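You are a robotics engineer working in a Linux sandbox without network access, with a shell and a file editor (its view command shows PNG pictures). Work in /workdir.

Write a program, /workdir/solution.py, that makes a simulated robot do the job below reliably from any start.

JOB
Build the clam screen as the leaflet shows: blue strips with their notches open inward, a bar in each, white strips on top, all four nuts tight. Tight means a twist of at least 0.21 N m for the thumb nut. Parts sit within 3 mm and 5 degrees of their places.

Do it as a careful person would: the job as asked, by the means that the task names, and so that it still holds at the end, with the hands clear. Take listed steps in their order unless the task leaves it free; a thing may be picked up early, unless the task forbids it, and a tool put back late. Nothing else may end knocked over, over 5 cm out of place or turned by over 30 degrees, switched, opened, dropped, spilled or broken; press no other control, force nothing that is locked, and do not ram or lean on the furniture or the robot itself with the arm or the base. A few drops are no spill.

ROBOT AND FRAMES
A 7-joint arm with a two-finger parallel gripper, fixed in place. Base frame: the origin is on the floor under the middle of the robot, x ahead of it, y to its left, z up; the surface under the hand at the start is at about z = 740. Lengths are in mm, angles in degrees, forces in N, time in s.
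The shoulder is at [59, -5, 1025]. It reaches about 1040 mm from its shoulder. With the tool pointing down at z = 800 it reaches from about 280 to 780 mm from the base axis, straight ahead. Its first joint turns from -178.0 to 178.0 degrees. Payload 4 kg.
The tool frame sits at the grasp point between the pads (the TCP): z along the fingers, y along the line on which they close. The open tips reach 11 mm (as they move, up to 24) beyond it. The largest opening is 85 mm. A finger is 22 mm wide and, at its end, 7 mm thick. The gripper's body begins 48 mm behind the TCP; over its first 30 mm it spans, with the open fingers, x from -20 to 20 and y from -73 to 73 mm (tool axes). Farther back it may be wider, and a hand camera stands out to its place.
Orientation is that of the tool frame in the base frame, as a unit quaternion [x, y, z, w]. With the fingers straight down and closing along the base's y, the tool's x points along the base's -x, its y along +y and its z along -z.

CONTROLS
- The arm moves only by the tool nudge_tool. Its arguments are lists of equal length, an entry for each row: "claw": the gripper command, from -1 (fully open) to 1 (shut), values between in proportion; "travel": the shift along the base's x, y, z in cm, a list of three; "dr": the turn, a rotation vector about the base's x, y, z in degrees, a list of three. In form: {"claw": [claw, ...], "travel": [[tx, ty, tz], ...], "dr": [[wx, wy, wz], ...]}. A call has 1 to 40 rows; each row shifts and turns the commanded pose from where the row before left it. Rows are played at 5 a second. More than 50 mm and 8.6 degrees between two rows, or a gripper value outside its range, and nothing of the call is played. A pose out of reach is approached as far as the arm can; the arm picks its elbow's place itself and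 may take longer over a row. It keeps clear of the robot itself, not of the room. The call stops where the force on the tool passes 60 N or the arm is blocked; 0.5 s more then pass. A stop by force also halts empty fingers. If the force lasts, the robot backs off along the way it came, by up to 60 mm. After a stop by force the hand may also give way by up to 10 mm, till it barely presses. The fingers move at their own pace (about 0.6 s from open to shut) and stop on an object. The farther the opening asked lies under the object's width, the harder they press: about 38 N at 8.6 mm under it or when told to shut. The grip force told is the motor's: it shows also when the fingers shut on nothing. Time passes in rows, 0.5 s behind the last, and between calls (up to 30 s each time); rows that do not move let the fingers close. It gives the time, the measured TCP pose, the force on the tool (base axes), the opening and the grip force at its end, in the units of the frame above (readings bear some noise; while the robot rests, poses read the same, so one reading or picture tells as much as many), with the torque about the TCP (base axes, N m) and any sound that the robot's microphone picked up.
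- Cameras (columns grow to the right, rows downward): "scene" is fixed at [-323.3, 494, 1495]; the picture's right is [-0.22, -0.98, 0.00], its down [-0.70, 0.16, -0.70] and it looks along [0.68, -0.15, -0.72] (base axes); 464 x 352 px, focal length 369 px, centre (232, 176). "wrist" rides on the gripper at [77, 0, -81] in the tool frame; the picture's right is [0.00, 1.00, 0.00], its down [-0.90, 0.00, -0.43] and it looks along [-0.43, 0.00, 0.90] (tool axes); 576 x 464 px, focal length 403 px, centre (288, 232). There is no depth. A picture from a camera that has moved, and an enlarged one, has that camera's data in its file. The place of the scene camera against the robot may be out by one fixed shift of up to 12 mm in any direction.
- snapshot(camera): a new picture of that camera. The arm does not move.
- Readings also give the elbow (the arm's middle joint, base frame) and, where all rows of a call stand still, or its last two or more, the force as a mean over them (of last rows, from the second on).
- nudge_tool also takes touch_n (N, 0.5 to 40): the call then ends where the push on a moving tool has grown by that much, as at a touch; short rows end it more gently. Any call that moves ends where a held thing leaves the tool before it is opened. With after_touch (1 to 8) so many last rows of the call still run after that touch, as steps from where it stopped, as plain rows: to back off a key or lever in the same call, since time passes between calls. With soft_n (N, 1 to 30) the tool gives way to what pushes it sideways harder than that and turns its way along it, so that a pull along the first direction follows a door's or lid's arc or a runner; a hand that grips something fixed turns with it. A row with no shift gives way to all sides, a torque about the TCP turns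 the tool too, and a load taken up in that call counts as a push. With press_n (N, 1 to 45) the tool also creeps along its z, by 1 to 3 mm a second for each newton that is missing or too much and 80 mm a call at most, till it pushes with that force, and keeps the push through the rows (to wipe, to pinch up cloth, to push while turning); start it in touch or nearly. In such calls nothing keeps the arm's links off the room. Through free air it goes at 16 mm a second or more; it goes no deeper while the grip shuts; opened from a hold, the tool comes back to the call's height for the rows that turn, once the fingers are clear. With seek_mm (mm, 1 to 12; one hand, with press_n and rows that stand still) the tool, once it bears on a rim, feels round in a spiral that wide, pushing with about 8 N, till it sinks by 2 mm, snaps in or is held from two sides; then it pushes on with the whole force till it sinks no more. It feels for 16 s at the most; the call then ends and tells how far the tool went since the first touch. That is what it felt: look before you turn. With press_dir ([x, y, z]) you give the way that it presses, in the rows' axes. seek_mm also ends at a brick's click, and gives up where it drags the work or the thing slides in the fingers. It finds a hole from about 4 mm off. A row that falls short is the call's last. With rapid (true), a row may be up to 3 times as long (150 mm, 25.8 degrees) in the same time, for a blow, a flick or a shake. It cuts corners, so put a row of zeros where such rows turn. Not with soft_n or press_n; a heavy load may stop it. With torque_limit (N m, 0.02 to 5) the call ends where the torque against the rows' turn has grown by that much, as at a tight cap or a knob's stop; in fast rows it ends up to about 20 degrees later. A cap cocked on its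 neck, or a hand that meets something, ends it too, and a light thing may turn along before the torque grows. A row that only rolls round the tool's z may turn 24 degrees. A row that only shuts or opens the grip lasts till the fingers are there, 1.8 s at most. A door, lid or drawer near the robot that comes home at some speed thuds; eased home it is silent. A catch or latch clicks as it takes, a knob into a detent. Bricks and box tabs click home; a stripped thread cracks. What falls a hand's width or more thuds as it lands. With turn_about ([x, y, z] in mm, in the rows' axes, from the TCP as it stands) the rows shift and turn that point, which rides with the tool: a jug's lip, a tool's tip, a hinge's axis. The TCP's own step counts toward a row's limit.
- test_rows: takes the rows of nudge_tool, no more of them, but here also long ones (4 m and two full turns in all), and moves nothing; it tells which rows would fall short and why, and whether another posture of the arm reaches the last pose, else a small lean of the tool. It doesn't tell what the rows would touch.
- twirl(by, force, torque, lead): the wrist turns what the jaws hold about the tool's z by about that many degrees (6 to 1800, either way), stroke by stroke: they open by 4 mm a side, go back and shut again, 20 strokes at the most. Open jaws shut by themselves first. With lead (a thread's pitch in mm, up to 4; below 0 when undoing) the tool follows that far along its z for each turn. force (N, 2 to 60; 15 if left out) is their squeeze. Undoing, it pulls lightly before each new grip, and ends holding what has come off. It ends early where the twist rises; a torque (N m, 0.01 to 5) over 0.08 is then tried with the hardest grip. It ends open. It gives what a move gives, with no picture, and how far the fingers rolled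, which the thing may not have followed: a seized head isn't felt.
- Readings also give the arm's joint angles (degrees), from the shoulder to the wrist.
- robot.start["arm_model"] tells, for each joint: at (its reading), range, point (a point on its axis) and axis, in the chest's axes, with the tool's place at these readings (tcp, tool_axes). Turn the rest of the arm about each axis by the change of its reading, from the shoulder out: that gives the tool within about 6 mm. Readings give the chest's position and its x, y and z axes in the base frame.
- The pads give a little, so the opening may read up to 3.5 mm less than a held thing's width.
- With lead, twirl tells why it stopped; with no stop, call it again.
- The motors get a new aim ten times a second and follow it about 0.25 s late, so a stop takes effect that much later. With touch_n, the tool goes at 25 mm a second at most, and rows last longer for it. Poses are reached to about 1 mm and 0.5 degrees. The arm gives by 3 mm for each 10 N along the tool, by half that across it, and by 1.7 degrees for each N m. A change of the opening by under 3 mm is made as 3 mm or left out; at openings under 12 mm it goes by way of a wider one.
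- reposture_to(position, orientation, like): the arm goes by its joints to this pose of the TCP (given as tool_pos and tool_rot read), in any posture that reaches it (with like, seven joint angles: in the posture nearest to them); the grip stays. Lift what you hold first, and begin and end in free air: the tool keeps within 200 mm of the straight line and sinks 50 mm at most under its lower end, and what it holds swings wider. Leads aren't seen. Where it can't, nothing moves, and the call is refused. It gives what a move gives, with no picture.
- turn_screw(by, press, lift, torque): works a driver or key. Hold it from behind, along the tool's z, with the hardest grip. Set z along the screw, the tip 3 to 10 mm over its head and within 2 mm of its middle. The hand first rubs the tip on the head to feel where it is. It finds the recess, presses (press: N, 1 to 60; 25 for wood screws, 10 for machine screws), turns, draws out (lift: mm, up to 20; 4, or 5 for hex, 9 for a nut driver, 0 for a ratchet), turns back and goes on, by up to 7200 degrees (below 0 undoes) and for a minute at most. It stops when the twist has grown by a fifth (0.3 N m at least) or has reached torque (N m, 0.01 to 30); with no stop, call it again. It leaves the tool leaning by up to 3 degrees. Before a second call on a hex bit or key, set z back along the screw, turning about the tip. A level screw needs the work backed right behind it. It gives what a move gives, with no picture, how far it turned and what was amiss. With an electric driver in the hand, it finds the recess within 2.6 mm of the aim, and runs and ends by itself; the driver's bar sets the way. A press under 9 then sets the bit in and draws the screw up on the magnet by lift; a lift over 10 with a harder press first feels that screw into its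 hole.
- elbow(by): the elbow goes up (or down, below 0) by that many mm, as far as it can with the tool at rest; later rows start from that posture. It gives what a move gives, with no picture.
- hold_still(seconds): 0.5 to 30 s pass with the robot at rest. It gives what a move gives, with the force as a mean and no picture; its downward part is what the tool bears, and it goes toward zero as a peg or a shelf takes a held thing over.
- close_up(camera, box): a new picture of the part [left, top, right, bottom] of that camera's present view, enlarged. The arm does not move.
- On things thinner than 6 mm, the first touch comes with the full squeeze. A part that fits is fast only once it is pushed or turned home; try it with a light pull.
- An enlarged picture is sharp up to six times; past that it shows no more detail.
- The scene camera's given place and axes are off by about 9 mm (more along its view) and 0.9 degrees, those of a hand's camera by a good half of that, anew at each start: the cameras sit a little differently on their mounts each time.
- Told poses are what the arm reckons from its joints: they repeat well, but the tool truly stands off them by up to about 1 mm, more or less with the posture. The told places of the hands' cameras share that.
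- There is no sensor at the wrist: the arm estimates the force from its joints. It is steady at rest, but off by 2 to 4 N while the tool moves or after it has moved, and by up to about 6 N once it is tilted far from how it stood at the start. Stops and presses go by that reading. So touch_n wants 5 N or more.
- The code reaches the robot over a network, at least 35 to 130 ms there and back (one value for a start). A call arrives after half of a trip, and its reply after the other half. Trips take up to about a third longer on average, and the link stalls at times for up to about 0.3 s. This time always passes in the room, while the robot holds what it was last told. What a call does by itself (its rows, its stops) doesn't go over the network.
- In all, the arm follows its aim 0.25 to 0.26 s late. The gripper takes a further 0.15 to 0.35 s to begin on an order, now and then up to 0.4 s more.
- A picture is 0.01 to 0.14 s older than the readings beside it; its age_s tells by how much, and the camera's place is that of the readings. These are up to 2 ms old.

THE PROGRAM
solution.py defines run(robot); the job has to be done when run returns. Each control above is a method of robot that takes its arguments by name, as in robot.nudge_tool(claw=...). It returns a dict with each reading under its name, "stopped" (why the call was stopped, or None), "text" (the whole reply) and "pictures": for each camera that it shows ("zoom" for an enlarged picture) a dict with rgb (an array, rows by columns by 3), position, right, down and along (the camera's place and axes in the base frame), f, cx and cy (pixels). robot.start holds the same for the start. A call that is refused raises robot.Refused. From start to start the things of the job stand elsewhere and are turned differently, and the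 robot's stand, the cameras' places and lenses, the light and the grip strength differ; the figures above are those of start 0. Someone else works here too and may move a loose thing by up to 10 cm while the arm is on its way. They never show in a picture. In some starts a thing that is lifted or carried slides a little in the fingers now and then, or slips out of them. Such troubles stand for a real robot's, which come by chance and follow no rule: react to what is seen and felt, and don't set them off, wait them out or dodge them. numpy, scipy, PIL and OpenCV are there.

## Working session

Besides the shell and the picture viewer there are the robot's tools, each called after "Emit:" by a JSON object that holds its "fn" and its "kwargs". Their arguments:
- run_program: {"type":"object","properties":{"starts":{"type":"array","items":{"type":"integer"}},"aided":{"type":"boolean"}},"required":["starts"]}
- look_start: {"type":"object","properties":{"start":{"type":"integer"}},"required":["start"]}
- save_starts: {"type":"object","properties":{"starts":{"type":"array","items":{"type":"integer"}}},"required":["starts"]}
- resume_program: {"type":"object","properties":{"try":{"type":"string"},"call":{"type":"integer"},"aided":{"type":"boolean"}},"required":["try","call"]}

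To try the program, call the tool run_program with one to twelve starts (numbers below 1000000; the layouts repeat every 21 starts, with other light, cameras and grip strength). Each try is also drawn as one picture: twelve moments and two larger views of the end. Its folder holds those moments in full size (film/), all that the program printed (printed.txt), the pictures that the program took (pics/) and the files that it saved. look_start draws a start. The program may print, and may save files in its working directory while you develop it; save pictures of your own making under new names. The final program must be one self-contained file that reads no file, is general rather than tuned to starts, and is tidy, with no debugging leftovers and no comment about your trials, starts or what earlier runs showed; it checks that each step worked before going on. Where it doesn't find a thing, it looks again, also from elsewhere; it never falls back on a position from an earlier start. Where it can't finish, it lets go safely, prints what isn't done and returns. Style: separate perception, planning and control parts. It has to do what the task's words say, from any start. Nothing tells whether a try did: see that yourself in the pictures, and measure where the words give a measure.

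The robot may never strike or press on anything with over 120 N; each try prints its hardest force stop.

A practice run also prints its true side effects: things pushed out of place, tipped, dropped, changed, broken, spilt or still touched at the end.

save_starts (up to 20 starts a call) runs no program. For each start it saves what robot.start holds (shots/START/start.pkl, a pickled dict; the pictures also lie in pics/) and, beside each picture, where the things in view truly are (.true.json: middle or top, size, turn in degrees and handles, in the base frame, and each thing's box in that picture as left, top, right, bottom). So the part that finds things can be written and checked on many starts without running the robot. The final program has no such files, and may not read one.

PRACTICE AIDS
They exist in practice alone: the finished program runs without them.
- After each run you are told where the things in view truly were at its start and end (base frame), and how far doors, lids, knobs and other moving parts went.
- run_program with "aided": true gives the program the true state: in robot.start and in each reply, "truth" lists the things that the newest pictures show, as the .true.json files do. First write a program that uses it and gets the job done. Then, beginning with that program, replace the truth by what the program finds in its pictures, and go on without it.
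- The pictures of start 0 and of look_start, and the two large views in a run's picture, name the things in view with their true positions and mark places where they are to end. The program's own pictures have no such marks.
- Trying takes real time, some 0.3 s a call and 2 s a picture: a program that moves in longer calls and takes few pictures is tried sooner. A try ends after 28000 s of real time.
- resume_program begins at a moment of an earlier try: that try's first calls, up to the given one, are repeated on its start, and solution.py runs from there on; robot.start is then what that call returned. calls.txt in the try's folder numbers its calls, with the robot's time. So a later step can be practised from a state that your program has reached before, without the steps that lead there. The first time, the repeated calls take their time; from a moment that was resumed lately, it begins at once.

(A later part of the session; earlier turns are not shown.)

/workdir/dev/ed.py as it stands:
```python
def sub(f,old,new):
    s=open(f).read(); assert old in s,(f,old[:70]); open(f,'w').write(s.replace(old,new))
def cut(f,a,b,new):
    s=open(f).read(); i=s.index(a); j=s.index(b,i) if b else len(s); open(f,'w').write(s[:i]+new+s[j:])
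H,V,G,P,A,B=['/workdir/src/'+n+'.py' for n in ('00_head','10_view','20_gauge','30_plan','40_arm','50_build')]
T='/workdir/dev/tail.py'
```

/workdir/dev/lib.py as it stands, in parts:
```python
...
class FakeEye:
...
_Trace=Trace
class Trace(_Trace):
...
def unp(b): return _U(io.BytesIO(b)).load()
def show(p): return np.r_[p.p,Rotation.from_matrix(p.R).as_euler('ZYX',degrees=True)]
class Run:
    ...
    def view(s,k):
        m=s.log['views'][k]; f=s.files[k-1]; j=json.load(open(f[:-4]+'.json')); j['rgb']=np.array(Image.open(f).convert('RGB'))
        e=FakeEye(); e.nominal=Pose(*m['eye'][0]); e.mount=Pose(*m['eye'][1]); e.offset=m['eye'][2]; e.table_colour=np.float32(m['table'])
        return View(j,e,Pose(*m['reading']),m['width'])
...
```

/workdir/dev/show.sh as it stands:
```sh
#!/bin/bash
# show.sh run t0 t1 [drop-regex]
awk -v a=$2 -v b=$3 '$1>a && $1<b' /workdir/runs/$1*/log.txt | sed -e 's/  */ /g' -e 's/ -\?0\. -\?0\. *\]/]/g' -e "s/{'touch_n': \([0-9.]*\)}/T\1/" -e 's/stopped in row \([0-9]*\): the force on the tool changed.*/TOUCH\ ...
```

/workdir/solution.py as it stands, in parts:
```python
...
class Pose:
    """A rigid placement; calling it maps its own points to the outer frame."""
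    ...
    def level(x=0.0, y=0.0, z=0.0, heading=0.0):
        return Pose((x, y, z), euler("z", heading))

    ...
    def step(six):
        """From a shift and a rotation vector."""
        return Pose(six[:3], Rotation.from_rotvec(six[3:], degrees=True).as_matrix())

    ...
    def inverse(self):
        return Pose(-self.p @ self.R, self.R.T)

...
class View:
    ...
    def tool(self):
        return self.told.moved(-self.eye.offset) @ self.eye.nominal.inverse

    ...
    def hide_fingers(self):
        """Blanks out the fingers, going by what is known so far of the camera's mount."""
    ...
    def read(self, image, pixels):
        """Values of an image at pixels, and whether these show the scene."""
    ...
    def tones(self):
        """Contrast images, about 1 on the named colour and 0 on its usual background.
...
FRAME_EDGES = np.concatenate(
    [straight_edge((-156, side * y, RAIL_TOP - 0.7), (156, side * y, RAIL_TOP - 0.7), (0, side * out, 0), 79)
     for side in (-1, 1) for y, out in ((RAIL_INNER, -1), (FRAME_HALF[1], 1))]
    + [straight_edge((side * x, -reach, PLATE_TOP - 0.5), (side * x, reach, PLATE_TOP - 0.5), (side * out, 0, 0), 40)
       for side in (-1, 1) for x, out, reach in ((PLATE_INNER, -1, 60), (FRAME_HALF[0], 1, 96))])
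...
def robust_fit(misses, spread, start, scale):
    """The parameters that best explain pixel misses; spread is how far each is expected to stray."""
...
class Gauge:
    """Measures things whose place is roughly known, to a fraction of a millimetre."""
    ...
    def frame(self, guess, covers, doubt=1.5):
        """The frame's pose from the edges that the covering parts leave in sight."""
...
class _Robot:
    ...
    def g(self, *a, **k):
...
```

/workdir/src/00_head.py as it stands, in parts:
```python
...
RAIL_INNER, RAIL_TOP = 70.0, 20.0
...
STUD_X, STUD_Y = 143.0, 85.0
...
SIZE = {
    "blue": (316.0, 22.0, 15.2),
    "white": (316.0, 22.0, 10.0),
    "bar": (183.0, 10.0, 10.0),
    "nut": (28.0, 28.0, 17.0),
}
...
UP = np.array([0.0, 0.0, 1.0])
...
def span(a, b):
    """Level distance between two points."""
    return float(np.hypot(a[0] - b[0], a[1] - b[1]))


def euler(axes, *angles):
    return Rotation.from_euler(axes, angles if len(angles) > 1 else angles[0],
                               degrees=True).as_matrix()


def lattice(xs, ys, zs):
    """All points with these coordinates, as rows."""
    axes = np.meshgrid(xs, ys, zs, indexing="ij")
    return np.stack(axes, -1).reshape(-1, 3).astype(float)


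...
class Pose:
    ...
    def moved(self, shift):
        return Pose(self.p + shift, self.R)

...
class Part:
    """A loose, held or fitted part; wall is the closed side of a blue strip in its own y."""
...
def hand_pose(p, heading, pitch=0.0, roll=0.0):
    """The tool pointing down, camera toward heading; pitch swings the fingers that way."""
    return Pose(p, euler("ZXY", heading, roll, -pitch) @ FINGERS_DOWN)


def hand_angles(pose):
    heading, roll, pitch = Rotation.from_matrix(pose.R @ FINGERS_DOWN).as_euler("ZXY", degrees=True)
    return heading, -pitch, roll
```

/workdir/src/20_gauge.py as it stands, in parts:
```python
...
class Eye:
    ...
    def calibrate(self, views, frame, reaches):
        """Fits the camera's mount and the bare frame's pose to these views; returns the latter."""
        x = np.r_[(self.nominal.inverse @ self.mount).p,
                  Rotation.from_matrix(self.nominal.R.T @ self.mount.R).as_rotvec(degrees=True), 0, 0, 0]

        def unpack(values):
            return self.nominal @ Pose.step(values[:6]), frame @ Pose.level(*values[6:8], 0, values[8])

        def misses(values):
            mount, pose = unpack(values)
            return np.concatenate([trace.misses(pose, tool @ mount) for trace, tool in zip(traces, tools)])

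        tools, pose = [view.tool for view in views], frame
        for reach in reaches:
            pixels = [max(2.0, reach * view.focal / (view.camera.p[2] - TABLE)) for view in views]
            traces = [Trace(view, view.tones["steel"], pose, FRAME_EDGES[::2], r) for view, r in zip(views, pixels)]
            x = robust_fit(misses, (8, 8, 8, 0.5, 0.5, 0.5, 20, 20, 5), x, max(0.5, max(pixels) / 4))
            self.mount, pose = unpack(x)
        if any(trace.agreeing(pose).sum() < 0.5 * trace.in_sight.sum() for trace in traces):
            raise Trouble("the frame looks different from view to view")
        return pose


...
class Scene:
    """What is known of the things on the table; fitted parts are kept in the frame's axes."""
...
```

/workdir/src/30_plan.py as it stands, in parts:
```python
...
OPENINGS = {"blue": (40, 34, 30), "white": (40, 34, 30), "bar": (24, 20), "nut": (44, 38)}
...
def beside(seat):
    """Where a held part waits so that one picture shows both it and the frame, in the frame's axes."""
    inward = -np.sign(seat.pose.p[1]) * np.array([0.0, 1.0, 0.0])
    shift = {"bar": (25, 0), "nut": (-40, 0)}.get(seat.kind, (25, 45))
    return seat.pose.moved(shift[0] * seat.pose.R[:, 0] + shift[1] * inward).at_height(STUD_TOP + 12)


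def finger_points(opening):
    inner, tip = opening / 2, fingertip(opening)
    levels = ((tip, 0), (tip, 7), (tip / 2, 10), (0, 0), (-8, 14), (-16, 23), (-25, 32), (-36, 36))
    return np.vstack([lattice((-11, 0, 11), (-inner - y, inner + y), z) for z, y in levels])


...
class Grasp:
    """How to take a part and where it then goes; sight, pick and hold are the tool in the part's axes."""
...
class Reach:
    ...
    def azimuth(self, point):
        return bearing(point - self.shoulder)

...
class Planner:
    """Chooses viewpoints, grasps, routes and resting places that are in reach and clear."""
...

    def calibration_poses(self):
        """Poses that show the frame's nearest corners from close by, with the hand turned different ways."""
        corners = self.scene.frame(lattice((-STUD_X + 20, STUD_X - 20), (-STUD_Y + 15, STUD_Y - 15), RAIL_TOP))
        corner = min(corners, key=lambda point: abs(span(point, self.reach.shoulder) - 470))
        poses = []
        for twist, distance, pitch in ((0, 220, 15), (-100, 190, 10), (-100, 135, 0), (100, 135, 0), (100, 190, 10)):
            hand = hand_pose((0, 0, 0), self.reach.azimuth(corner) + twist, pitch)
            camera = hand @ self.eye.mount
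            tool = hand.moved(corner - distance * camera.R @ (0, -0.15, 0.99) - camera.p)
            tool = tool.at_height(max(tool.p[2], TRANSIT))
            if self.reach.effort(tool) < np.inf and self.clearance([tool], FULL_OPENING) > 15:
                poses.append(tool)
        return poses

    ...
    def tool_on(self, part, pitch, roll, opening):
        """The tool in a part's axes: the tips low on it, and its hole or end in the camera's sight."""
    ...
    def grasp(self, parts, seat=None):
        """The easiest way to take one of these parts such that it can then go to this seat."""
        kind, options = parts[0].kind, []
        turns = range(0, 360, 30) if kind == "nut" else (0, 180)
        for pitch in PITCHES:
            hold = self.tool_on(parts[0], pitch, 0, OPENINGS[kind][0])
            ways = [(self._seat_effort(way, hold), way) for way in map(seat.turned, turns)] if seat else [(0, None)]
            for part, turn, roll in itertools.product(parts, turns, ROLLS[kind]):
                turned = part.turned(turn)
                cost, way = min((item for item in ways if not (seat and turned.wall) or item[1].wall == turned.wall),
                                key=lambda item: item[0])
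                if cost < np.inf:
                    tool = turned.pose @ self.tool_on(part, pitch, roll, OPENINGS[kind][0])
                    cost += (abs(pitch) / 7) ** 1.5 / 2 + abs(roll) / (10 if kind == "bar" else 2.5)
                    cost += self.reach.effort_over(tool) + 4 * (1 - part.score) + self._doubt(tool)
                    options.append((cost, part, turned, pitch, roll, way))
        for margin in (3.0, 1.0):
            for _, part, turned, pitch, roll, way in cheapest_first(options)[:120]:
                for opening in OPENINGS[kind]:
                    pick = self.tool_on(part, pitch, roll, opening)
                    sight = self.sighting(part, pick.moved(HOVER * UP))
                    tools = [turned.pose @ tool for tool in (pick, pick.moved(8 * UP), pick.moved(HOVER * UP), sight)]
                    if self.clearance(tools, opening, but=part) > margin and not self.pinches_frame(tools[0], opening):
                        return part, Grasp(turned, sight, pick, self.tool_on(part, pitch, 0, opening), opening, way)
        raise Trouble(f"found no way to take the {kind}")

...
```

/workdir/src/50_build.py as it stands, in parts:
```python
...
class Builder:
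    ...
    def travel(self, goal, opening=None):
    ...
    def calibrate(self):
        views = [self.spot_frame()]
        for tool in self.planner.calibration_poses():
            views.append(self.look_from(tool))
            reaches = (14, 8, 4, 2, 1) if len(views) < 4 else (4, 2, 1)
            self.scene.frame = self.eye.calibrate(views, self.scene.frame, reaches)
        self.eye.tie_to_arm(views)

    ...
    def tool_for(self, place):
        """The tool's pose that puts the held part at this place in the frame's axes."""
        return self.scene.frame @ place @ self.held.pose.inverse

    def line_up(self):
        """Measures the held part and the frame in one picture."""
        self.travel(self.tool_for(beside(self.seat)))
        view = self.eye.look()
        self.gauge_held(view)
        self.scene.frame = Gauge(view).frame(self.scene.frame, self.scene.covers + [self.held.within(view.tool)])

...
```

Emit:
{"fn": "run_program", "kwargs": {"starts": [7003,7024,7045,7019,7040,7061,7020,6012,7018,6010], "aided": true}}

```text
start 7003: the program ran to its end; ended at 97 s after 81 calls; force stops 0; side effects: none; picture: runs/055_start7003/film.png
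truly, at the start (base frame, mm): screen frame middle [389.0, 370.0, 769.0], turned -47.0 degrees; steel bar middle [83.0, 682.0, 750.0], turned -23.0 degrees; steel bar middle [109.0, 668.0, 750.0], turned -23.0 degrees; steel bar middle [137.0, 657.0, 750.0], turned -23.0 degrees; steel bar middle [166.0, 648.0, 750.0], turned -23.0 degrees; steel bar middle [194.0, 637.0, 750.0], turned -23.0 degrees; steel bar middle [220.0, 622.0, 750.0], turned -23.0 degrees; steel bar middle [247.0, 608.0, 750.0], turned -23.0 degrees; steel bar middle [275.0, 597.0, 750.0], turned -23.0 degrees; notched strip middle [499.0, 195.0, 748.0], turned 47.0 degrees; clamp strip middle [572.0, 97.0, 745.0], turned 38.0 degrees; notched strip middle [509.0, 133.0, 748.0], turned 47.0 degrees; clamp strip middle [725.0, 31.0, 745.0], turned 57.0 degrees; thumb nut middle [212.0, 329.0, 748.0], turned -146.0 degrees; thumb nut middle [151.0, 440.0, 748.0], turned 177.0 degrees; thumb nut middle [349.0, 206.0, 748.0], turned 77.0 degrees
truly, at the end (base frame, mm): screen frame middle [389.0, 370.0, 769.0], turned -47.0 degrees; steel bar middle [83.0, 682.0, 750.0], turned -23.0 degrees; steel bar middle [109.0, 668.0, 750.0], turned -23.0 degrees; steel bar middle [137.0, 657.0, 750.0], turned -23.0 degrees; steel bar middle [166.0, 648.0, 750.0], turned -23.0 degrees; steel bar middle [194.0, 637.0, 750.0], turned -23.0 degrees; steel bar middle [220.0, 622.0, 750.0], turned -23.0 degrees; notched strip middle [499.0, 195.0, 748.0], turned 47.0 degrees; clamp strip middle [572.0, 97.0, 745.0], turned 38.0 degrees; notched strip middle [509.0, 133.0, 748.0], turned 47.0 degrees; clamp strip middle [725.0, 31.0, 745.0], turned 57.0 degrees; thumb nut middle [212.0, 329.0, 748.0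], turned -146.0 degrees; thumb nut middle [151.0, 440.0, 748.0], turned 177.0 degrees; thumb nut middle [349.0, 206.0, 748.0], turned 77.0 degrees; thumb nut middle [241.0, 256.0, 748.0], turned -88.0 degrees; leaflet middle [604.0, 568.0, 873.0], turned -45.0 degrees
troubles: 0

start 7024: the program ran to its end; ended at 95 s after 81 calls; force stops 0; side effects: none; picture: runs/055_start7024/film.png
truly, at the start (base frame, mm): screen frame middle [388.0, 371.0, 769.0], turned -47.0 degrees; steel bar middle [83.0, 682.0, 750.0], turned -23.0 degrees; steel bar middle [109.0, 668.0, 750.0], turned -23.0 degrees; steel bar middle [137.0, 657.0, 750.0], turned -23.0 degrees; steel bar middle [166.0, 648.0, 750.0], turned -23.0 degrees; steel bar middle [194.0, 637.0, 750.0], turned -23.0 degrees; steel bar middle [220.0, 622.0, 750.0], turned -23.0 degrees; steel bar middle [247.0, 608.0, 750.0], turned -23.0 degrees; steel bar middle [275.0, 598.0, 750.0], turned -23.0 degrees; notched strip middle [499.0, 195.0, 748.0], turned 47.0 degrees; clamp strip middle [572.0, 97.0, 745.0], turned 38.0 degrees; notched strip middle [509.0, 133.0, 748.0], turned 47.0 degrees; clamp strip middle [725.0, 31.0, 745.0], turned 57.0 degrees; thumb nut middle [212.0, 329.0, 748.0], turned -146.0 degrees; thumb nut middle [151.0, 440.0, 748.0], turned 177.0 degrees; thumb nut middle [348.0, 206.0, 748.0], turned 77.0 degrees
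truly, at the end (base frame, mm): screen frame middle [388.0, 371.0, 769.0], turned -47.0 degrees; steel bar middle [83.0, 682.0, 750.0], turned -23.0 degrees; steel bar middle [109.0, 668.0, 750.0], turned -23.0 degrees; steel bar middle [137.0, 657.0, 750.0], turned -23.0 degrees; steel bar middle [166.0, 648.0, 750.0], turned -23.0 degrees; steel bar middle [194.0, 637.0, 750.0], turned -23.0 degrees; steel bar middle [220.0, 622.0, 750.0], turned -23.0 degrees; steel bar middle [247.0, 608.0, 750.0], turned -23.0 degrees; steel bar middle [275.0, 598.0, 750.0], turned -23.0 degrees; notched strip middle [499.0, 195.0, 748.0], turned 47.0 degrees; clamp strip middle [572.0, 97.0, 745.0], turned 38.0 degrees; notched strip middle [509.0, 133.0, 748.0], turned 47.0 degrees; clamp strip middle [725.0, 31.0, 745.0], turned 57.0 degrees; thumb nut middle [212.0, 329.0, 748.0], turned -146.0 degrees; thumb nut middle [151.0, 440.0, 748.0], turned 177.0 degrees; thumb nut middle [348.0, 206.0, 748.0], turned 77.0 degrees
troubles: 0

start 7045: the program ran to its end; ended at 101 s after 81 calls; force stops 0; side effects: none; picture: runs/055_start7045/film.png
truly, at the start (base frame, mm): screen frame middle [388.0, 371.0, 769.0], turned -47.0 degrees; steel bar middle [83.0, 682.0, 750.0], turned -23.0 degrees; steel bar middle [109.0, 668.0, 750.0], turned -23.0 degrees; steel bar middle [137.0, 657.0, 750.0], turned -23.0 degrees; steel bar middle [166.0, 648.0, 750.0], turned -23.0 degrees; steel bar middle [194.0, 637.0, 750.0], turned -23.0 degrees; steel bar middle [220.0, 622.0, 750.0], turned -23.0 degrees; steel bar middle [247.0, 608.0, 750.0], turned -23.0 degrees; steel bar middle [275.0, 598.0, 750.0], turned -23.0 degrees; notched strip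 middle [499.0, 195.0, 748.0], turned 47.0 degrees; clamp strip middle [572.0, 97.0, 745.0], turned 38.0 degrees; notched strip middle [509.0, 133.0, 748.0], turned 47.0 degrees; clamp strip middle [725.0, 31.0, 745.0], turned 57.0 degrees; thumb nut middle [212.0, 329.0, 748.0], turned -146.0 degrees; thumb nut middle [348.0, 206.0, 748.0], turned 77.0 degrees; thumb nut middle [241.0, 256.0, 748.0], turned -88.0 degrees
truly, at the end (base frame, mm): screen frame middle [388.0, 371.0, 769.0], turned -47.0 degrees; steel bar middle [83.0, 682.0, 750.0], turned -23.0 degrees; steel bar middle [109.0, 668.0, 750.0], turned -23.0 degrees; steel bar middle [137.0, 657.0, 750.0], turned -23.0 degrees; steel bar middle [166.0, 648.0, 750.0], turned -23.0 degrees; steel bar middle [194.0, 637.0, 750.0], turned -23.0 degrees; steel bar middle [220.0, 622.0, 750.0], turned -23.0 degrees; steel bar middle [247.0, 608.0, 750.0], turned -23.0 degrees; steel bar middle [275.0, 598.0, 750.0], turned -23.0 degrees; notched strip middle [499.0, 195.0, 748.0], turned 47.0 degrees; clamp strip middle [572.0, 97.0, 745.0], turned 38.0 degrees; notched strip middle [509.0, 133.0, 748.0], turned 47.0 degrees; clamp strip middle [725.0, 31.0, 745.0], turned 57.0 degrees; thumb nut middle [212.0, 329.0, 748.0], turned -146.0 degrees; thumb nut middle [151.0, 440.0, 748.0], turned 177.0 degrees; thumb nut middle [348.0, 206.0, 748.0], turned 77.0 degrees
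troubles: 0

start 7019: the program ran to its end; ended at 98 s after 81 calls; force stops 0; side effects: none; picture: runs/055_start7019/film.png
truly, at the start (base frame, mm): screen frame middle [421.0, 483.0, 769.0], turned -36.0 degrees; steel bar middle [37.0, 735.0, 750.0], turned -16.0 degrees; steel bar middle [65.0, 724.0, 750.0], turned -16.0 degrees; steel bar middle [94.0, 717.0, 750.0], turned -16.0 degrees; steel bar middle [124.0, 712.0, 750.0], turned -16.0 degrees; steel bar middle [153.0, 704.0, 750.0], turned -16.0 degrees; steel bar middle [181.0, 693.0, 750.0], turned -16.0 degrees; steel bar middle [209.0, 682.0, 750.0], turned -16.0 degrees; steel bar middle [239.0, 676.0, 750.0], turned -16.0 degrees; notched strip middle [527.0, 264.0, 748.0], turned 46.0 degrees; clamp strip middle [594.0, 177.0, 745.0], turned 44.0 degrees; notched strip middle [541.0, 204.0, 748.0], turned 43.0 degrees; clamp strip middle [660.0, 57.0, 745.0], turned -116.0 degrees; thumb nut middle [351.0, 260.0, 748.0], turned 152.0 degrees; thumb nut middle [251.0, 303.0, 748.0], turned 0.0 degrees; thumb nut middle [340.0, 334.0, 748.0], turned -124.0 degrees
truly, at the end (base frame, mm): screen frame middle [421.0, 483.0, 769.0], turned -36.0 degrees; steel bar middle [37.0, 735.0, 750.0], turned -16.0 degrees; steel bar middle [65.0, 724.0, 750.0], turned -16.0 degrees; steel bar middle [94.0, 717.0, 750.0], turned -16.0 degrees; steel bar middle [124.0, 712.0, 750.0], turned -16.0 degrees; steel bar middle [153.0, 704.0, 750.0], turned -16.0 degrees; steel bar middle [181.0, 693.0, 750.0], turned -16.0 degrees; steel bar middle [209.0, 682.0, 750.0], turned -16.0 degrees; steel bar middle [239.0, 676.0, 750.0], turned -16.0 degrees; notched strip middle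 [527.0, 264.0, 748.0], turned 46.0 degrees; clamp strip middle [594.0, 177.0, 745.0], turned 44.0 degrees; notched strip middle [541.0, 204.0, 748.0], turned 43.0 degrees; clamp strip middle [660.0, 57.0, 745.0], turned -116.0 degrees; thumb nut middle [351.0, 260.0, 748.0], turned 152.0 degrees; thumb nut middle [251.0, 303.0, 748.0], turned 0.0 degrees; thumb nut middle [340.0, 334.0, 748.0], turned -124.0 degrees
troubles: 0

start 7040: the program ran to its end; ended at 103 s after 81 calls; force stops 0; side effects: none; picture: runs/055_start7040/film.png
truly, at the start (base frame, mm): screen frame middle [421.0, 483.0, 769.0], turned -35.0 degrees; steel bar middle [37.0, 735.0, 750.0], turned -16.0 degrees; steel bar middle [65.0, 724.0, 750.0], turned -16.0 degrees; steel bar middle [94.0, 717.0, 750.0], turned -16.0 degrees; steel bar middle [124.0, 712.0, 750.0], turned -16.0 degrees; steel bar middle [153.0, 704.0, 750.0], turned -16.0 degrees; steel bar middle [181.0, 693.0, 750.0], turned -16.0 degrees; steel bar middle [209.0, 682.0, 750.0], turned -16.0 degrees; steel bar middle [238.0, 676.0, 750.0], turned -16.0 degrees; notched strip middle [527.0, 264.0, 748.0], turned 46.0 degrees; clamp strip middle [594.0, 177.0, 745.0], turned 44.0 degrees; notched strip middle [541.0, 204.0, 748.0], turned 43.0 degrees; clamp strip middle [660.0, 57.0, 745.0], turned -116.0 degrees; thumb nut middle [351.0, 260.0, 748.0], turned 152.0 degrees; thumb nut middle [251.0, 303.0, 748.0], turned 0.0 degrees; thumb nut middle [340.0, 334.0, 748.0], turned -124.0 degrees
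truly, at the end (base frame, mm): screen frame middle [421.0, 483.0, 769.0], turned -35.0 degrees; steel bar middle [37.0, 735.0, 750.0], turned -16.0 degrees; steel bar middle [65.0, 724.0, 750.0], turned -16.0 degrees; steel bar middle [94.0, 717.0, 750.0], turned -16.0 degrees; steel bar middle [124.0, 712.0, 750.0], turned -16.0 degrees; steel bar middle [153.0, 704.0, 750.0], turned -16.0 degrees; steel bar middle [181.0, 693.0, 750.0], turned -16.0 degrees; steel bar middle [209.0, 682.0, 750.0], turned -16.0 degrees; steel bar middle [238.0, 676.0, 750.0], turned -16.0 degrees; notched strip middle [527.0, 264.0, 748.0], turned 46.0 degrees; clamp strip middle [594.0, 177.0, 745.0], turned 44.0 degrees; notched strip middle [541.0, 204.0, 748.0], turned 43.0 degrees; clamp strip middle [660.0, 57.0, 745.0], turned -116.0 degrees; thumb nut middle [351.0, 260.0, 748.0], turned 152.0 degrees; thumb nut middle [251.0, 303.0, 748.0], turned 0.0 degrees; thumb nut middle [340.0, 334.0, 748.0], turned -124.0 degrees
troubles: 0

start 7061: the program ran to its end; ended at 96 s after 81 calls; force stops 0; side effects: none; picture: runs/055_start7061/film.png
truly, at the start (base frame, mm): screen frame middle [421.0, 483.0, 769.0], turned -35.0 degrees; steel bar middle [37.0, 735.0, 750.0], turned -16.0 degrees; steel bar middle [65.0, 724.0, 750.0], turned -16.0 degrees; steel bar middle [94.0, 717.0, 750.0], turned -16.0 degrees; steel bar middle [124.0, 712.0, 750.0], turned -16.0 degrees; steel bar middle [153.0, 704.0, 750.0], turned -16.0 degrees; steel bar middle [181.0, 693.0, 750.0], turned -16.0 degrees; steel bar middle [209.0, 682.0, 750.0], turned -16.0 degrees; steel bar middle [238.0, 676.0, 750.0], turned -16.0 degrees; notched strip middle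 [527.0, 264.0, 748.0], turned 46.0 degrees; clamp strip middle [594.0, 177.0, 745.0], turned 44.0 degrees; notched strip middle [541.0, 204.0, 748.0], turned 43.0 degrees; clamp strip middle [660.0, 57.0, 745.0], turned -116.0 degrees; thumb nut middle [351.0, 260.0, 748.0], turned 152.0 degrees; thumb nut middle [251.0, 303.0, 748.0], turned 0.0 degrees; thumb nut middle [340.0, 334.0, 748.0], turned -124.0 degrees
truly, at the end (base frame, mm): screen frame middle [421.0, 483.0, 769.0], turned -35.0 degrees; steel bar middle [37.0, 735.0, 750.0], turned -16.0 degrees; steel bar middle [65.0, 724.0, 750.0], turned -16.0 degrees; steel bar middle [94.0, 717.0, 750.0], turned -16.0 degrees; steel bar middle [124.0, 712.0, 750.0], turned -16.0 degrees; steel bar middle [153.0, 704.0, 750.0], turned -16.0 degrees; steel bar middle [181.0, 693.0, 750.0], turned -16.0 degrees; steel bar middle [209.0, 682.0, 750.0], turned -16.0 degrees; steel bar middle [238.0, 676.0, 750.0], turned -16.0 degrees; notched strip middle [527.0, 264.0, 748.0], turned 46.0 degrees; clamp strip middle [594.0, 177.0, 745.0], turned 44.0 degrees; notched strip middle [541.0, 204.0, 748.0], turned 43.0 degrees; clamp strip middle [660.0, 57.0, 745.0], turned -116.0 degrees; thumb nut middle [351.0, 260.0, 748.0], turned 152.0 degrees; thumb nut middle [251.0, 303.0, 748.0], turned 0.0 degrees; thumb nut middle [340.0, 334.0, 748.0], turned -124.0 degrees
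troubles: 0

start 7020: the program ran to its end; ended at 95 s after 75 calls; force stops 0; side effects: none; picture: runs/055_start7020/film.png
truly, at the start (base frame, mm): screen frame middle [613.0, 460.0, 769.0], turned -60.0 degrees; steel bar middle [198.0, 666.0, 750.0], turned -28.0 degrees; steel bar middle [223.0, 650.0, 750.0], turned -28.0 degrees; steel bar middle [251.0, 637.0, 750.0], turned -28.0 degrees; steel bar middle [279.0, 626.0, 750.0], turned -28.0 degrees; steel bar middle [306.0, 613.0, 750.0], turned -28.0 degrees; steel bar middle [331.0, 597.0, 750.0], turned -28.0 degrees; steel bar middle [356.0, 581.0, 750.0], turned -28.0 degrees; steel bar middle [384.0, 568.0, 750.0], turned -28.0 degrees; notched strip middle [727.0, 266.0, 748.0], turned 46.0 degrees; clamp strip middle [874.0, 230.0, 745.0], turned 45.0 degrees; notched strip middle [837.0, 259.0, 748.0], turned -135.0 degrees; clamp strip middle [899.0, 156.0, 745.0], turned 41.0 degrees; thumb nut middle [482.0, 321.0, 748.0], turned -93.0 degrees; thumb nut middle [558.0, 264.0, 748.0], turned -56.0 degrees; thumb nut middle [556.0, 184.0, 748.0], turned 130.0 degrees
truly, at the end (base frame, mm): screen frame middle [613.0, 460.0, 769.0], turned -60.0 degrees; steel bar middle [198.0, 666.0, 750.0], turned -28.0 degrees; steel bar middle [223.0, 650.0, 750.0], turned -28.0 degrees; steel bar middle [251.0, 637.0, 750.0], turned -28.0 degrees; steel bar middle [279.0, 626.0, 750.0], turned -28.0 degrees; steel bar middle [306.0, 613.0, 750.0], turned -28.0 degrees; steel bar middle [331.0, 597.0, 750.0], turned -28.0 degrees; steel bar middle [356.0, 581.0, 750.0], turned -28.0 degrees; steel bar middle [384.0, 568.0, 750.0], turned -28.0 degrees; notched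 strip middle [727.0, 266.0, 748.0], turned 46.0 degrees; clamp strip middle [874.0, 230.0, 745.0], turned 45.0 degrees; notched strip middle [837.0, 259.0, 748.0], turned -135.0 degrees; clamp strip middle [899.0, 156.0, 745.0], turned 41.0 degrees; thumb nut middle [482.0, 321.0, 748.0], turned -93.0 degrees; thumb nut middle [558.0, 264.0, 748.0], turned -56.0 degrees; thumb nut middle [556.0, 184.0, 748.0], turned 130.0 degrees
troubles: 0

start 6012: the program ran to its end; ended at 96 s after 75 calls; force stops 0; side effects: none; picture: runs/055_start6012/film.png
truly, at the start (base frame, mm): screen frame middle [613.0, 460.0, 769.0], turned -60.0 degrees; steel bar middle [198.0, 666.0, 750.0], turned -28.0 degrees; steel bar middle [223.0, 650.0, 750.0], turned -28.0 degrees; steel bar middle [251.0, 637.0, 750.0], turned -28.0 degrees; steel bar middle [279.0, 626.0, 750.0], turned -28.0 degrees; steel bar middle [306.0, 613.0, 750.0], turned -28.0 degrees; steel bar middle [331.0, 597.0, 750.0], turned -28.0 degrees; steel bar middle [356.0, 581.0, 750.0], turned -28.0 degrees; steel bar middle [384.0, 568.0, 750.0], turned -28.0 degrees; notched strip middle [727.0, 266.0, 748.0], turned 46.0 degrees; clamp strip middle [874.0, 230.0, 745.0], turned 45.0 degrees; notched strip middle [837.0, 259.0, 748.0], turned -135.0 degrees; clamp strip middle [899.0, 156.0, 745.0], turned 41.0 degrees; thumb nut middle [482.0, 321.0, 748.0], turned -93.0 degrees; thumb nut middle [558.0, 264.0, 748.0], turned -56.0 degrees; thumb nut middle [556.0, 184.0, 748.0], turned 130.0 degrees
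truly, at the end (base frame, mm): screen frame middle [613.0, 460.0, 769.0], turned -60.0 degrees; steel bar middle [198.0, 666.0, 750.0], turned -28.0 degrees; steel bar middle [223.0, 650.0, 750.0], turned -28.0 degrees; steel bar middle [251.0, 637.0, 750.0], turned -28.0 degrees; steel bar middle [279.0, 626.0, 750.0], turned -28.0 degrees; steel bar middle [306.0, 613.0, 750.0], turned -28.0 degrees; steel bar middle [331.0, 597.0, 750.0], turned -28.0 degrees; steel bar middle [356.0, 581.0, 750.0], turned -28.0 degrees; steel bar middle [384.0, 568.0, 750.0], turned -28.0 degrees; notched strip middle [727.0, 266.0, 748.0], turned 46.0 degrees; clamp strip middle [874.0, 230.0, 745.0], turned 45.0 degrees; notched strip middle [837.0, 259.0, 748.0], turned -135.0 degrees; clamp strip middle [899.0, 156.0, 745.0], turned 41.0 degrees; thumb nut middle [482.0, 321.0, 748.0], turned -93.0 degrees; thumb nut middle [558.0, 264.0, 748.0], turned -56.0 degrees; thumb nut middle [556.0, 184.0, 748.0], turned 130.0 degrees
troubles: 0

start 7018: the program ran to its end; ended at 100 s after 81 calls; force stops 0; side effects: none; picture: runs/055_start7018/film.png
truly, at the start (base frame, mm): screen frame middle [452.0, 437.0, 769.0], turned -45.0 degrees; steel bar middle [199.0, 780.0, 750.0], turned -62.0 degrees; steel bar middle [210.0, 752.0, 750.0], turned -62.0 degrees; steel bar middle [226.0, 727.0, 750.0], turned -62.0 degrees; steel bar middle [243.0, 702.0, 750.0], turned -62.0 degrees; steel bar middle [258.0, 676.0, 750.0], turned -62.0 degrees; steel bar middle [270.0, 648.0, 750.0], turned -62.0 degrees; steel bar middle [281.0, 620.0, 750.0], turned -62.0 degrees; steel bar middle [297.0, 595.0, 750.0], turned -62.0 degrees; notched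 strip middle [639.0, 258.0, 748.0], turned 49.0 degrees; clamp strip middle [701.0, 172.0, 745.0], turned 46.0 degrees; notched strip middle [662.0, 194.0, 748.0], turned 44.0 degrees; clamp strip middle [763.0, 101.0, 745.0], turned 52.0 degrees; thumb nut middle [290.0, 353.0, 748.0], turned -142.0 degrees; thumb nut middle [205.0, 468.0, 748.0], turned 107.0 degrees; thumb nut middle [435.0, 202.0, 748.0], turned 89.0 degrees
truly, at the end (base frame, mm): screen frame middle [452.0, 437.0, 769.0], turned -45.0 degrees; steel bar middle [199.0, 780.0, 750.0], turned -62.0 degrees; steel bar middle [210.0, 752.0, 750.0], turned -62.0 degrees; steel bar middle [226.0, 727.0, 750.0], turned -62.0 degrees; steel bar middle [281.0, 620.0, 750.0], turned -62.0 degrees; steel bar middle [297.0, 595.0, 750.0], turned -62.0 degrees; notched strip middle [639.0, 258.0, 748.0], turned 49.0 degrees; clamp strip middle [701.0, 172.0, 745.0], turned 46.0 degrees; notched strip middle [662.0, 194.0, 748.0], turned 44.0 degrees; clamp strip middle [763.0, 101.0, 745.0], turned 52.0 degrees; thumb nut middle [290.0, 353.0, 748.0], turned -142.0 degrees; thumb nut middle [205.0, 468.0, 748.0], turned 107.0 degrees; thumb nut middle [435.0, 202.0, 748.0], turned 89.0 degrees; thumb nut middle [350.0, 309.0, 748.0], turned -58.0 degrees; bar rack middle [249.0, 688.0, 746.0], turned -62.0 degrees
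troubles: 0

start 6010: the program ran to its end; ended at 97 s after 81 calls; force stops 0; side effects: none; picture: runs/055_start6010/film.png
truly, at the start (base frame, mm): screen frame middle [452.0, 437.0, 769.0], turned -45.0 degrees; steel bar middle [199.0, 780.0, 750.0], turned -62.0 degrees; steel bar middle [210.0, 752.0, 750.0], turned -62.0 degrees; steel bar middle [226.0, 727.0, 750.0], turned -62.0 degrees; steel bar middle [243.0, 702.0, 750.0], turned -62.0 degrees; steel bar middle [258.0, 676.0, 750.0], turned -62.0 degrees; steel bar middle [270.0, 648.0, 750.0], turned -62.0 degrees; steel bar middle [281.0, 620.0, 750.0], turned -62.0 degrees; steel bar middle [297.0, 595.0, 750.0], turned -62.0 degrees; notched strip middle [639.0, 258.0, 748.0], turned 49.0 degrees; clamp strip middle [701.0, 172.0, 745.0], turned 46.0 degrees; notched strip middle [662.0, 194.0, 748.0], turned 44.0 degrees; clamp strip middle [763.0, 101.0, 745.0], turned 52.0 degrees; thumb nut middle [290.0, 353.0, 748.0], turned -142.0 degrees; thumb nut middle [205.0, 468.0, 748.0], turned 107.0 degrees; thumb nut middle [435.0, 202.0, 748.0], turned 89.0 degrees
truly, at the end (base frame, mm): screen frame middle [452.0, 437.0, 769.0], turned -45.0 degrees; steel bar middle [199.0, 780.0, 750.0], turned -62.0 degrees; steel bar middle [210.0, 752.0, 750.0], turned -62.0 degrees; steel bar middle [226.0, 727.0, 750.0], turned -62.0 degrees; steel bar middle [243.0, 702.0, 750.0], turned -62.0 degrees; steel bar middle [258.0, 676.0, 750.0], turned -62.0 degrees; steel bar middle [270.0, 648.0, 750.0], turned -62.0 degrees; steel bar middle [281.0, 620.0, 750.0], turned -62.0 degrees; steel bar middle [297.0, 595.0, 750.0], turned -62.0 degrees; notched strip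 middle [639.0, 258.0, 748.0], turned 49.0 degrees; clamp strip middle [701.0, 172.0, 745.0], turned 46.0 degrees; notched strip middle [662.0, 194.0, 748.0], turned 44.0 degrees; clamp strip middle [763.0, 101.0, 745.0], turned 52.0 degrees; thumb nut middle [290.0, 353.0, 748.0], turned -142.0 degrees; thumb nut middle [205.0, 468.0, 748.0], turned 107.0 degrees; thumb nut middle [435.0, 202.0, 748.0], turned 89.0 degrees
troubles: 0
```

```bash
cd /workdir; cp dev/keep/final_053.py solution.py; cat > dev/t_cal2.py <<'EOF'
exec(open('/workdir/dev/lib.py').read())
import re
def cal(views,frame,mount,nominal,nuis,prior=(8,8,8,.5,.5,.5)):
    n=len(views); x=np.r_[(nominal.inverse@mount).p,Rotation.from_matrix(nominal.R.T@mount.R).as_rotvec(degrees=True),0,0,0]
    spread=list(prior)+[20,20,5]
    if nuis: x=np.r_[x,np.zeros(6*n)]; spread+=list(nuis)*n
    tools=[v.tool for v in views]
    def un(z): return nominal@Pose.step(z[:6]),frame@Pose.level(*z[6:8],0,z[8])
    def misses(z):
        m,p=un(z); return np.concatenate([v.tr.misses(p,t@(Pose.step(z[9+6*k:15+6*k]) if nuis else Pose())@m) for k,(v,t) in enumerate(zip(views,tools))])
    x=robust_fit(misses,spread,x,.5); return un(x)
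def own(v,frame,mount):
    x=robust_fit(lambda z:v.tr.misses(frame@Pose.level(*z[:2],0,z[2]),v.tool@mount),(5,5,2),(0,0,0),.5); return x
res={}
for d in sorted(glob.glob('/workdir/runs/055*')):
    R=Run(d.split('/')[-1]); st=unp(R.log['check'][0][2]); frame=st['scene']['frame']; e=FakeEye(); e.__dict__.update(st['eye'])
    ex={(int(b),int(c)):int(a) for a,b,c in re.findall(r'EXTRA (\d+) (\d) (-?\d+)',open(d+'/log.txt').read())}
    V={}
    for k in list(range(12,18))+list(ex.values()):
        v=R.view(k); v.eye=e; v.hide_fingers(); p=Gauge(v).frame(frame,[],2.5); v.tr=_Trace(v,v.tones['steel'],p,FRAME_EDGES[::2],3); V[k]=v
    base=list(range(12,18)); g=lambda *ks:[ex[k] for k in ks if k in ex]
    far=g((2,0)) or g((1,0))
    sets={'now':base,'+far':base+far,'+3':base+g((1,0),(2,0),(3,0)),'all':list(V)}
    line=[]
    for name,ks in sets.items():
        for nn,nu in (('',None),('N',(.5,.5,.5,.05,.05,.05))):
            m,p=cal([V[k] for k in ks],frame,e.mount,e.nominal,nu)
            o=np.array([own(V[k],p,m) for k in V]); r=np.linalg.norm(o[:,:2]-o[:,:2].mean(0),axis=1)
            res.setdefault(name+nn,[]).append((p.heading%180,np.sqrt((r**2).mean()),*(e.nominal.inverse@m).p,*show(e.nominal.inverse@m)[3:]))
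    print(d[-4:],end=' ',flush=True)
print()
for k,v in res.items(): v=np.array(v); print(f'{k:6}',v[:,0],v[:,1],v[:,1].mean().round(2),'| mount diff to allN',np.sqrt(((v-np.array(res['allN']))[:,2:]**2).mean(0)))
EOF
time python3 dev/t_cal2.py
```

```text
6010 6012 7003 7018 7019 7020 7024 7040 7045 7061 
now    [134.15 120.15 134.33 134.41 144.69 119.35 133.53 144.96 133.85 144.71] [1.35 1.4  2.65 1.01 0.5  0.42 0.72 1.01 1.58 0.69] 1.13 | mount diff to allN [0.31 0.54 0.21 0.52 0.07 0.16]
nowN   [134.41 119.58 133.84 134.46 144.41 119.52 133.63 144.88 133.68 144.78] [0.77 0.28 1.43 0.85 0.28 0.27 1.02 0.8  1.2  0.85] 0.77 | mount diff to allN [0.17 0.19 0.15 0.32 0.02 0.05]
+far   [134.64 119.51 133.14 134.82 144.45 119.57 133.23 144.52 133.17 144.43] [0.48 0.3  0.55 0.2  0.21 0.25 0.15 0.32 0.25 0.2 ] 0.29 | mount diff to allN [0.26 0.56 0.29 0.06 0.06 0.17]
+farN  [134.59 119.53 133.31 134.73 144.41 119.57 133.32 144.6  133.28 144.53] [0.5  0.29 0.52 0.28 0.29 0.28 0.42 0.33 0.43 0.36] 0.37 | mount diff to allN [0.19 0.27 0.09 0.07 0.06 0.08]
+3     [134.65 119.5  133.23 134.79 144.48 119.54 133.23 144.52 133.21 144.44] [0.44 0.29 0.38 0.22 0.19 0.21 0.15 0.28 0.21 0.19] 0.26 | mount diff to allN [0.24 0.64 0.28 0.04 0.06 0.17]
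+3N    [134.62 119.51 133.29 134.74 144.47 119.53 133.27 144.56 133.26 144.47] [0.52 0.33 0.56 0.31 0.22 0.26 0.39 0.35 0.47 0.3 ] 0.37 | mount diff to allN [0.12 0.05 0.09 0.04 0.04 0.01]
all    [134.67 119.54 133.31 134.8  144.51 119.5  133.23 144.57 133.23 144.46] [0.4  0.27 0.39 0.18 0.18 0.19 0.14 0.27 0.21 0.19] 0.24 | mount diff to allN [0.22 0.63 0.36 0.02 0.06 0.16]
allN   [134.68 119.55 133.31 134.79 144.5  119.51 133.24 144.58 133.24 144.48] [0.52 0.31 0.55 0.26 0.19 0.24 0.33 0.33 0.39 0.29] 0.34 | mount diff to allN [0. 0. 0. 0. 0. 0.]
real	0m9.313s
user	0m13.082s
sys	0m0.248s
```

```bash
cd /workdir; cat > /tmp/e.py <<'EOF'
exec(open('/workdir/dev/ed.py').read())
cut(P,'    def calibration_poses(self):','            hand = hand_pose((0, 0, 0), self.reach.azimuth(corner)','''    def calibration_poses(self):
        """Poses that show the frame's corners from close by; the handiest with the hand turned different ways."""
        corners = self.scene.frame(lattice((-STUD_X + 20, STUD_X - 20), (-STUD_Y + 15, STUD_Y - 15), RAIL_TOP))
        handiest = min(corners, key=lambda point: abs(span(point, self.reach.shoulder) - 470))
        ways = ((0, 220, 15), (-100, 190, 10), (-100, 135, 0), (100, 135, 0), (100, 190, 10))
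        others = sorted(corners, key=lambda point: span(point, handiest))[1:]
        looks, poses = [(handiest, *way) for way in ways] + [(corner, 0, 180, 15) for corner in others], []
        for corner, twist, distance, pitch in looks:
''')
sub(B,'''            reaches = (14, 8, 4, 2, 1) if len(views) < 4 else (4, 2, 1)
''','''            reaches = (14, 8, 4, 2, 1) if len(views) < 4 else (8, 4, 2, 1)
''')
sub(G,'''        tools, pose = [view.tool for view in views], frame
''','''        tools, tones, pose = [view.tool for view in views], [view.tones["steel"] for view in views], frame
''')
sub(G,'''[Trace(view, view.tones["steel"], pose, FRAME_EDGES[::2], r) for view, r in zip(views, pixels)]''','''[Trace(view, tone, pose, FRAME_EDGES[::2], r) for view, tone, r in zip(views, tones, pixels)]''')
sub(P,'''def finger_points(opening):''','''def squared(kind, pick):
    """The tool in a part's axes, once the pads of a rolled hand have turned the part square to themselves."""
    axis = Pose(SIZE[kind][2] / 2 * UP)
    return axis @ Pose(R=euler("x", -hand_angles(pick)[2])) @ axis.inverse @ pick


def finger_points(opening):''')
sub(P,"Grasp(turned, sight, pick, self.tool_on(part, pitch, 0, opening), opening, way)","Grasp(turned, sight, pick, squared(kind, pick), opening, way)")
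sub(B,'''        """Measures the held part and the frame in one picture."""
        self.travel(self.tool_for(beside(self.seat)))
''','''        """Measures the held part and the frame in one picture; at every other attempt from a little higher."""
        self.travel(self.tool_for(beside(self.seat)).moved(10 * (self.attempt % 2) * UP))
''')
EOF
python3 /tmp/e.py; cat > /tmp/v.py <<'EOF'
exec(open('/workdir/dev/lib.py').read())
pl=Planner(Scene(),FakeEye(),None)
R=Run('054_start7018'); pl.eye.__dict__.update(unp(R.log['check'][0][2])['eye'])
for kind,z,rolls in (('bar',745,(0,8,15)),('bar',740,(0,8,15)),('blue',740,(0,7)),('white',740,(0,7))):
  for pitch in (0,7,14,20):
    part=Part(kind,Pose.level(0,0,z)); o=OPENINGS[kind][0]
    print(kind,z,pitch,pl.tool_on(part,pitch,0,o).p,*[squared(kind,pl.tool_on(part,pitch,r,o)).p for r in rolls],np.round(hand_angles(squared(kind,pl.tool_on(part,pitch,rolls[-1],o))),1))
EOF
python3 /tmp/v.py; Q=' ' W=170 bash dev/show.sh 054_start7010 775 815 | cut -c1-150
```

```text
bar 745 0 [17.56  0.   21.97] [17.56  0.   21.97] [17.54  0.14 21.89] [17.6   0.26 23.42] [-0. -0.  0.]
bar 745 7 [16.   0.  21.8] [16.   0.  21.8] [15.97  0.14 22.44] [15.84  0.26 24.6 ] [-0.  7.  0.]
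bar 745 14 [13.38  0.   21.29] [13.38  0.   21.29] [13.05  0.14 23.27] [12.7   0.26 25.42] [-0. 14.  0.]
bar 745 20 [10.12  0.   21.12] [10.12  0.   21.12] [ 9.44  0.14 23.69] [ 8.88  0.26 25.85] [-0. 20. -0.]
bar 740 0 [17.65  0.   23.7 ] [17.65  0.   23.7 ] [17.76  0.14 26.32] [17.85  0.26 28.6 ] [-0. -0.  0.]
bar 740 7 [15.77  0.   24.88] [15.77  0.   24.88] [15.6   0.14 27.49] [15.46  0.26 29.77] [-0.  7.  0.]
bar 740 14 [12.5  0.  25.7] [12.5  0.  25.7] [12.05  0.14 28.32] [11.67  0.26 30.6 ] [-0. 14.  0.]
bar 740 20 [ 8.57  0.   26.12] [ 8.57  0.   26.12] [ 7.87  0.14 28.74] [ 7.27  0.26 31.02] [-0. 20. -0.]
blue 740 0 [68.96  0.   24.97] [68.96  0.   24.97] [68.95  0.19 25.15] [-0. -0.  0.]
blue 740 7 [67.66  0.   24.8 ] [67.66  0.   24.8 ] [67.57  0.19 26.34] [-0.  7.  0.]
blue 740 14 [65.31  0.   24.31] [65.31  0.   24.31] [64.8   0.19 27.2 ] [-0. 14.  0.]
blue 740 20 [62.21  0.   24.43] [62.21  0.   24.43] [61.3   0.19 27.68] [-0. 20. -0.]
white 740 0 [69.2   0.   24.77] [69.2   0.   24.77] [69.2   0.12 25.17] [-0. -0.  0.]
white 740 7 [67.29  0.   24.6 ] [67.29  0.   24.6 ] [67.18  0.12 26.36] [-0.  7.  0.]
white 740 14 [64.32  0.   24.11] [64.32  0.   24.11] [63.76  0.12 27.23] [-0. 14.  0.]
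white 740 20 [60.6   0.   24.43] [60.6   0.   24.43] [59.67  0.12 27.71] [-0. 20. -0.]
 776.9 . nudge 7 T8.0 [658.0, 361.1, 823.3] F [-1.3, -2.9, 0.7] w 25.9 q [28, 60, -7, 49, 5, 64, 10] TOUCH7
 776.9 = underside pic86 56.80
 794.5 . nudge 4 {'press_n': 9, 'seek_mm': 3, 'press_dir': [0, 0, -1]} [659.6, 358.4, 816.8] F [4.4, -9.9, 7.8] w 25.9 q [28, 60, -7, 51, 5, 61, 8] {'
 794.5 = underside pic86 50.35
 796.1 . nudge 1 [659.7, 358.3, 816.9] F [0.0, -2.0, -0.9] w 44.1 q [28, 60, -7, 52, 5, 61, 8] 
 796.1 > tighten nut[-143. -85. 51.5 0.]w0 
 796.1 u 50.3
 797.7 . nudge 5 [655.0, 366.9, 836.9] F [0.3, -0.7, -1.8] w 44.1 q [30, 68, -6, 28, 5, 84, 9] 
 797.7 !! TROUBLE tighten pic86 the arm fell short of its goal
 800.5 . nudge 11 [464.8, 365.9, 1077.1] F [0.3, -1.6, -0.8] w 85.0 q [34, 22, -11, 76, 3, 68, 3] 
 800.5 = frame pic87 [503.58 413.58 740. 130.69]
 800.5 > tighten nut[-143. -85. 51.5 0.]w0 
 800.5 u 50.3
 803.3 . nudge 10 [660.9, 360.7, 845.2] F [-0.9, -1.4, -0.6] w 44.4 q [29, 67, -7, 29, 6, 84, 14] 
 803.3 = part pic88 [661.46 360.53 791.5 47.33]
 804.9 . nudge 5 [661.6, 361.2, 835.2] F [-0.4, -1.3, 0.6] w 44.4 q [29, 68, -7, 29, 6, 83, 14] 
 806.5 . nudge 5 [661.6, 361.2, 835.3] F [-0.9, -0.6, 0.2] w 44.4 q [29, 68, -7, 29, 6, 83, 14] 
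 808.0 . nudge 5 [661.2, 360.7, 835.1] F [-0.7, -0.8, 0.1] w 44.4 q [29, 68, -7, 29, 6, 83, 15] 
 809.6 . nudge 5 [661.8, 360.5, 835.1] F [0.1, -1.0, 0.5] w 44.4 q [29, 68, -7, 29, 6, 83, 15] 
 811.2 . nudge 5 [661.8, 360.5, 835.2] F [0.3, -0.7, 0.3] w 44.4 q [29, 68, -7, 29, 6, 83, 15] 
 812.7 . nudge 5 T8.0 [661.5, 360.8, 818.5] F [0.6, -1.7, -0.9] w 44.4 q [29, 69, -7, 31, 6, 81, 15] 
 812.7 > screw_down 6.30 
```

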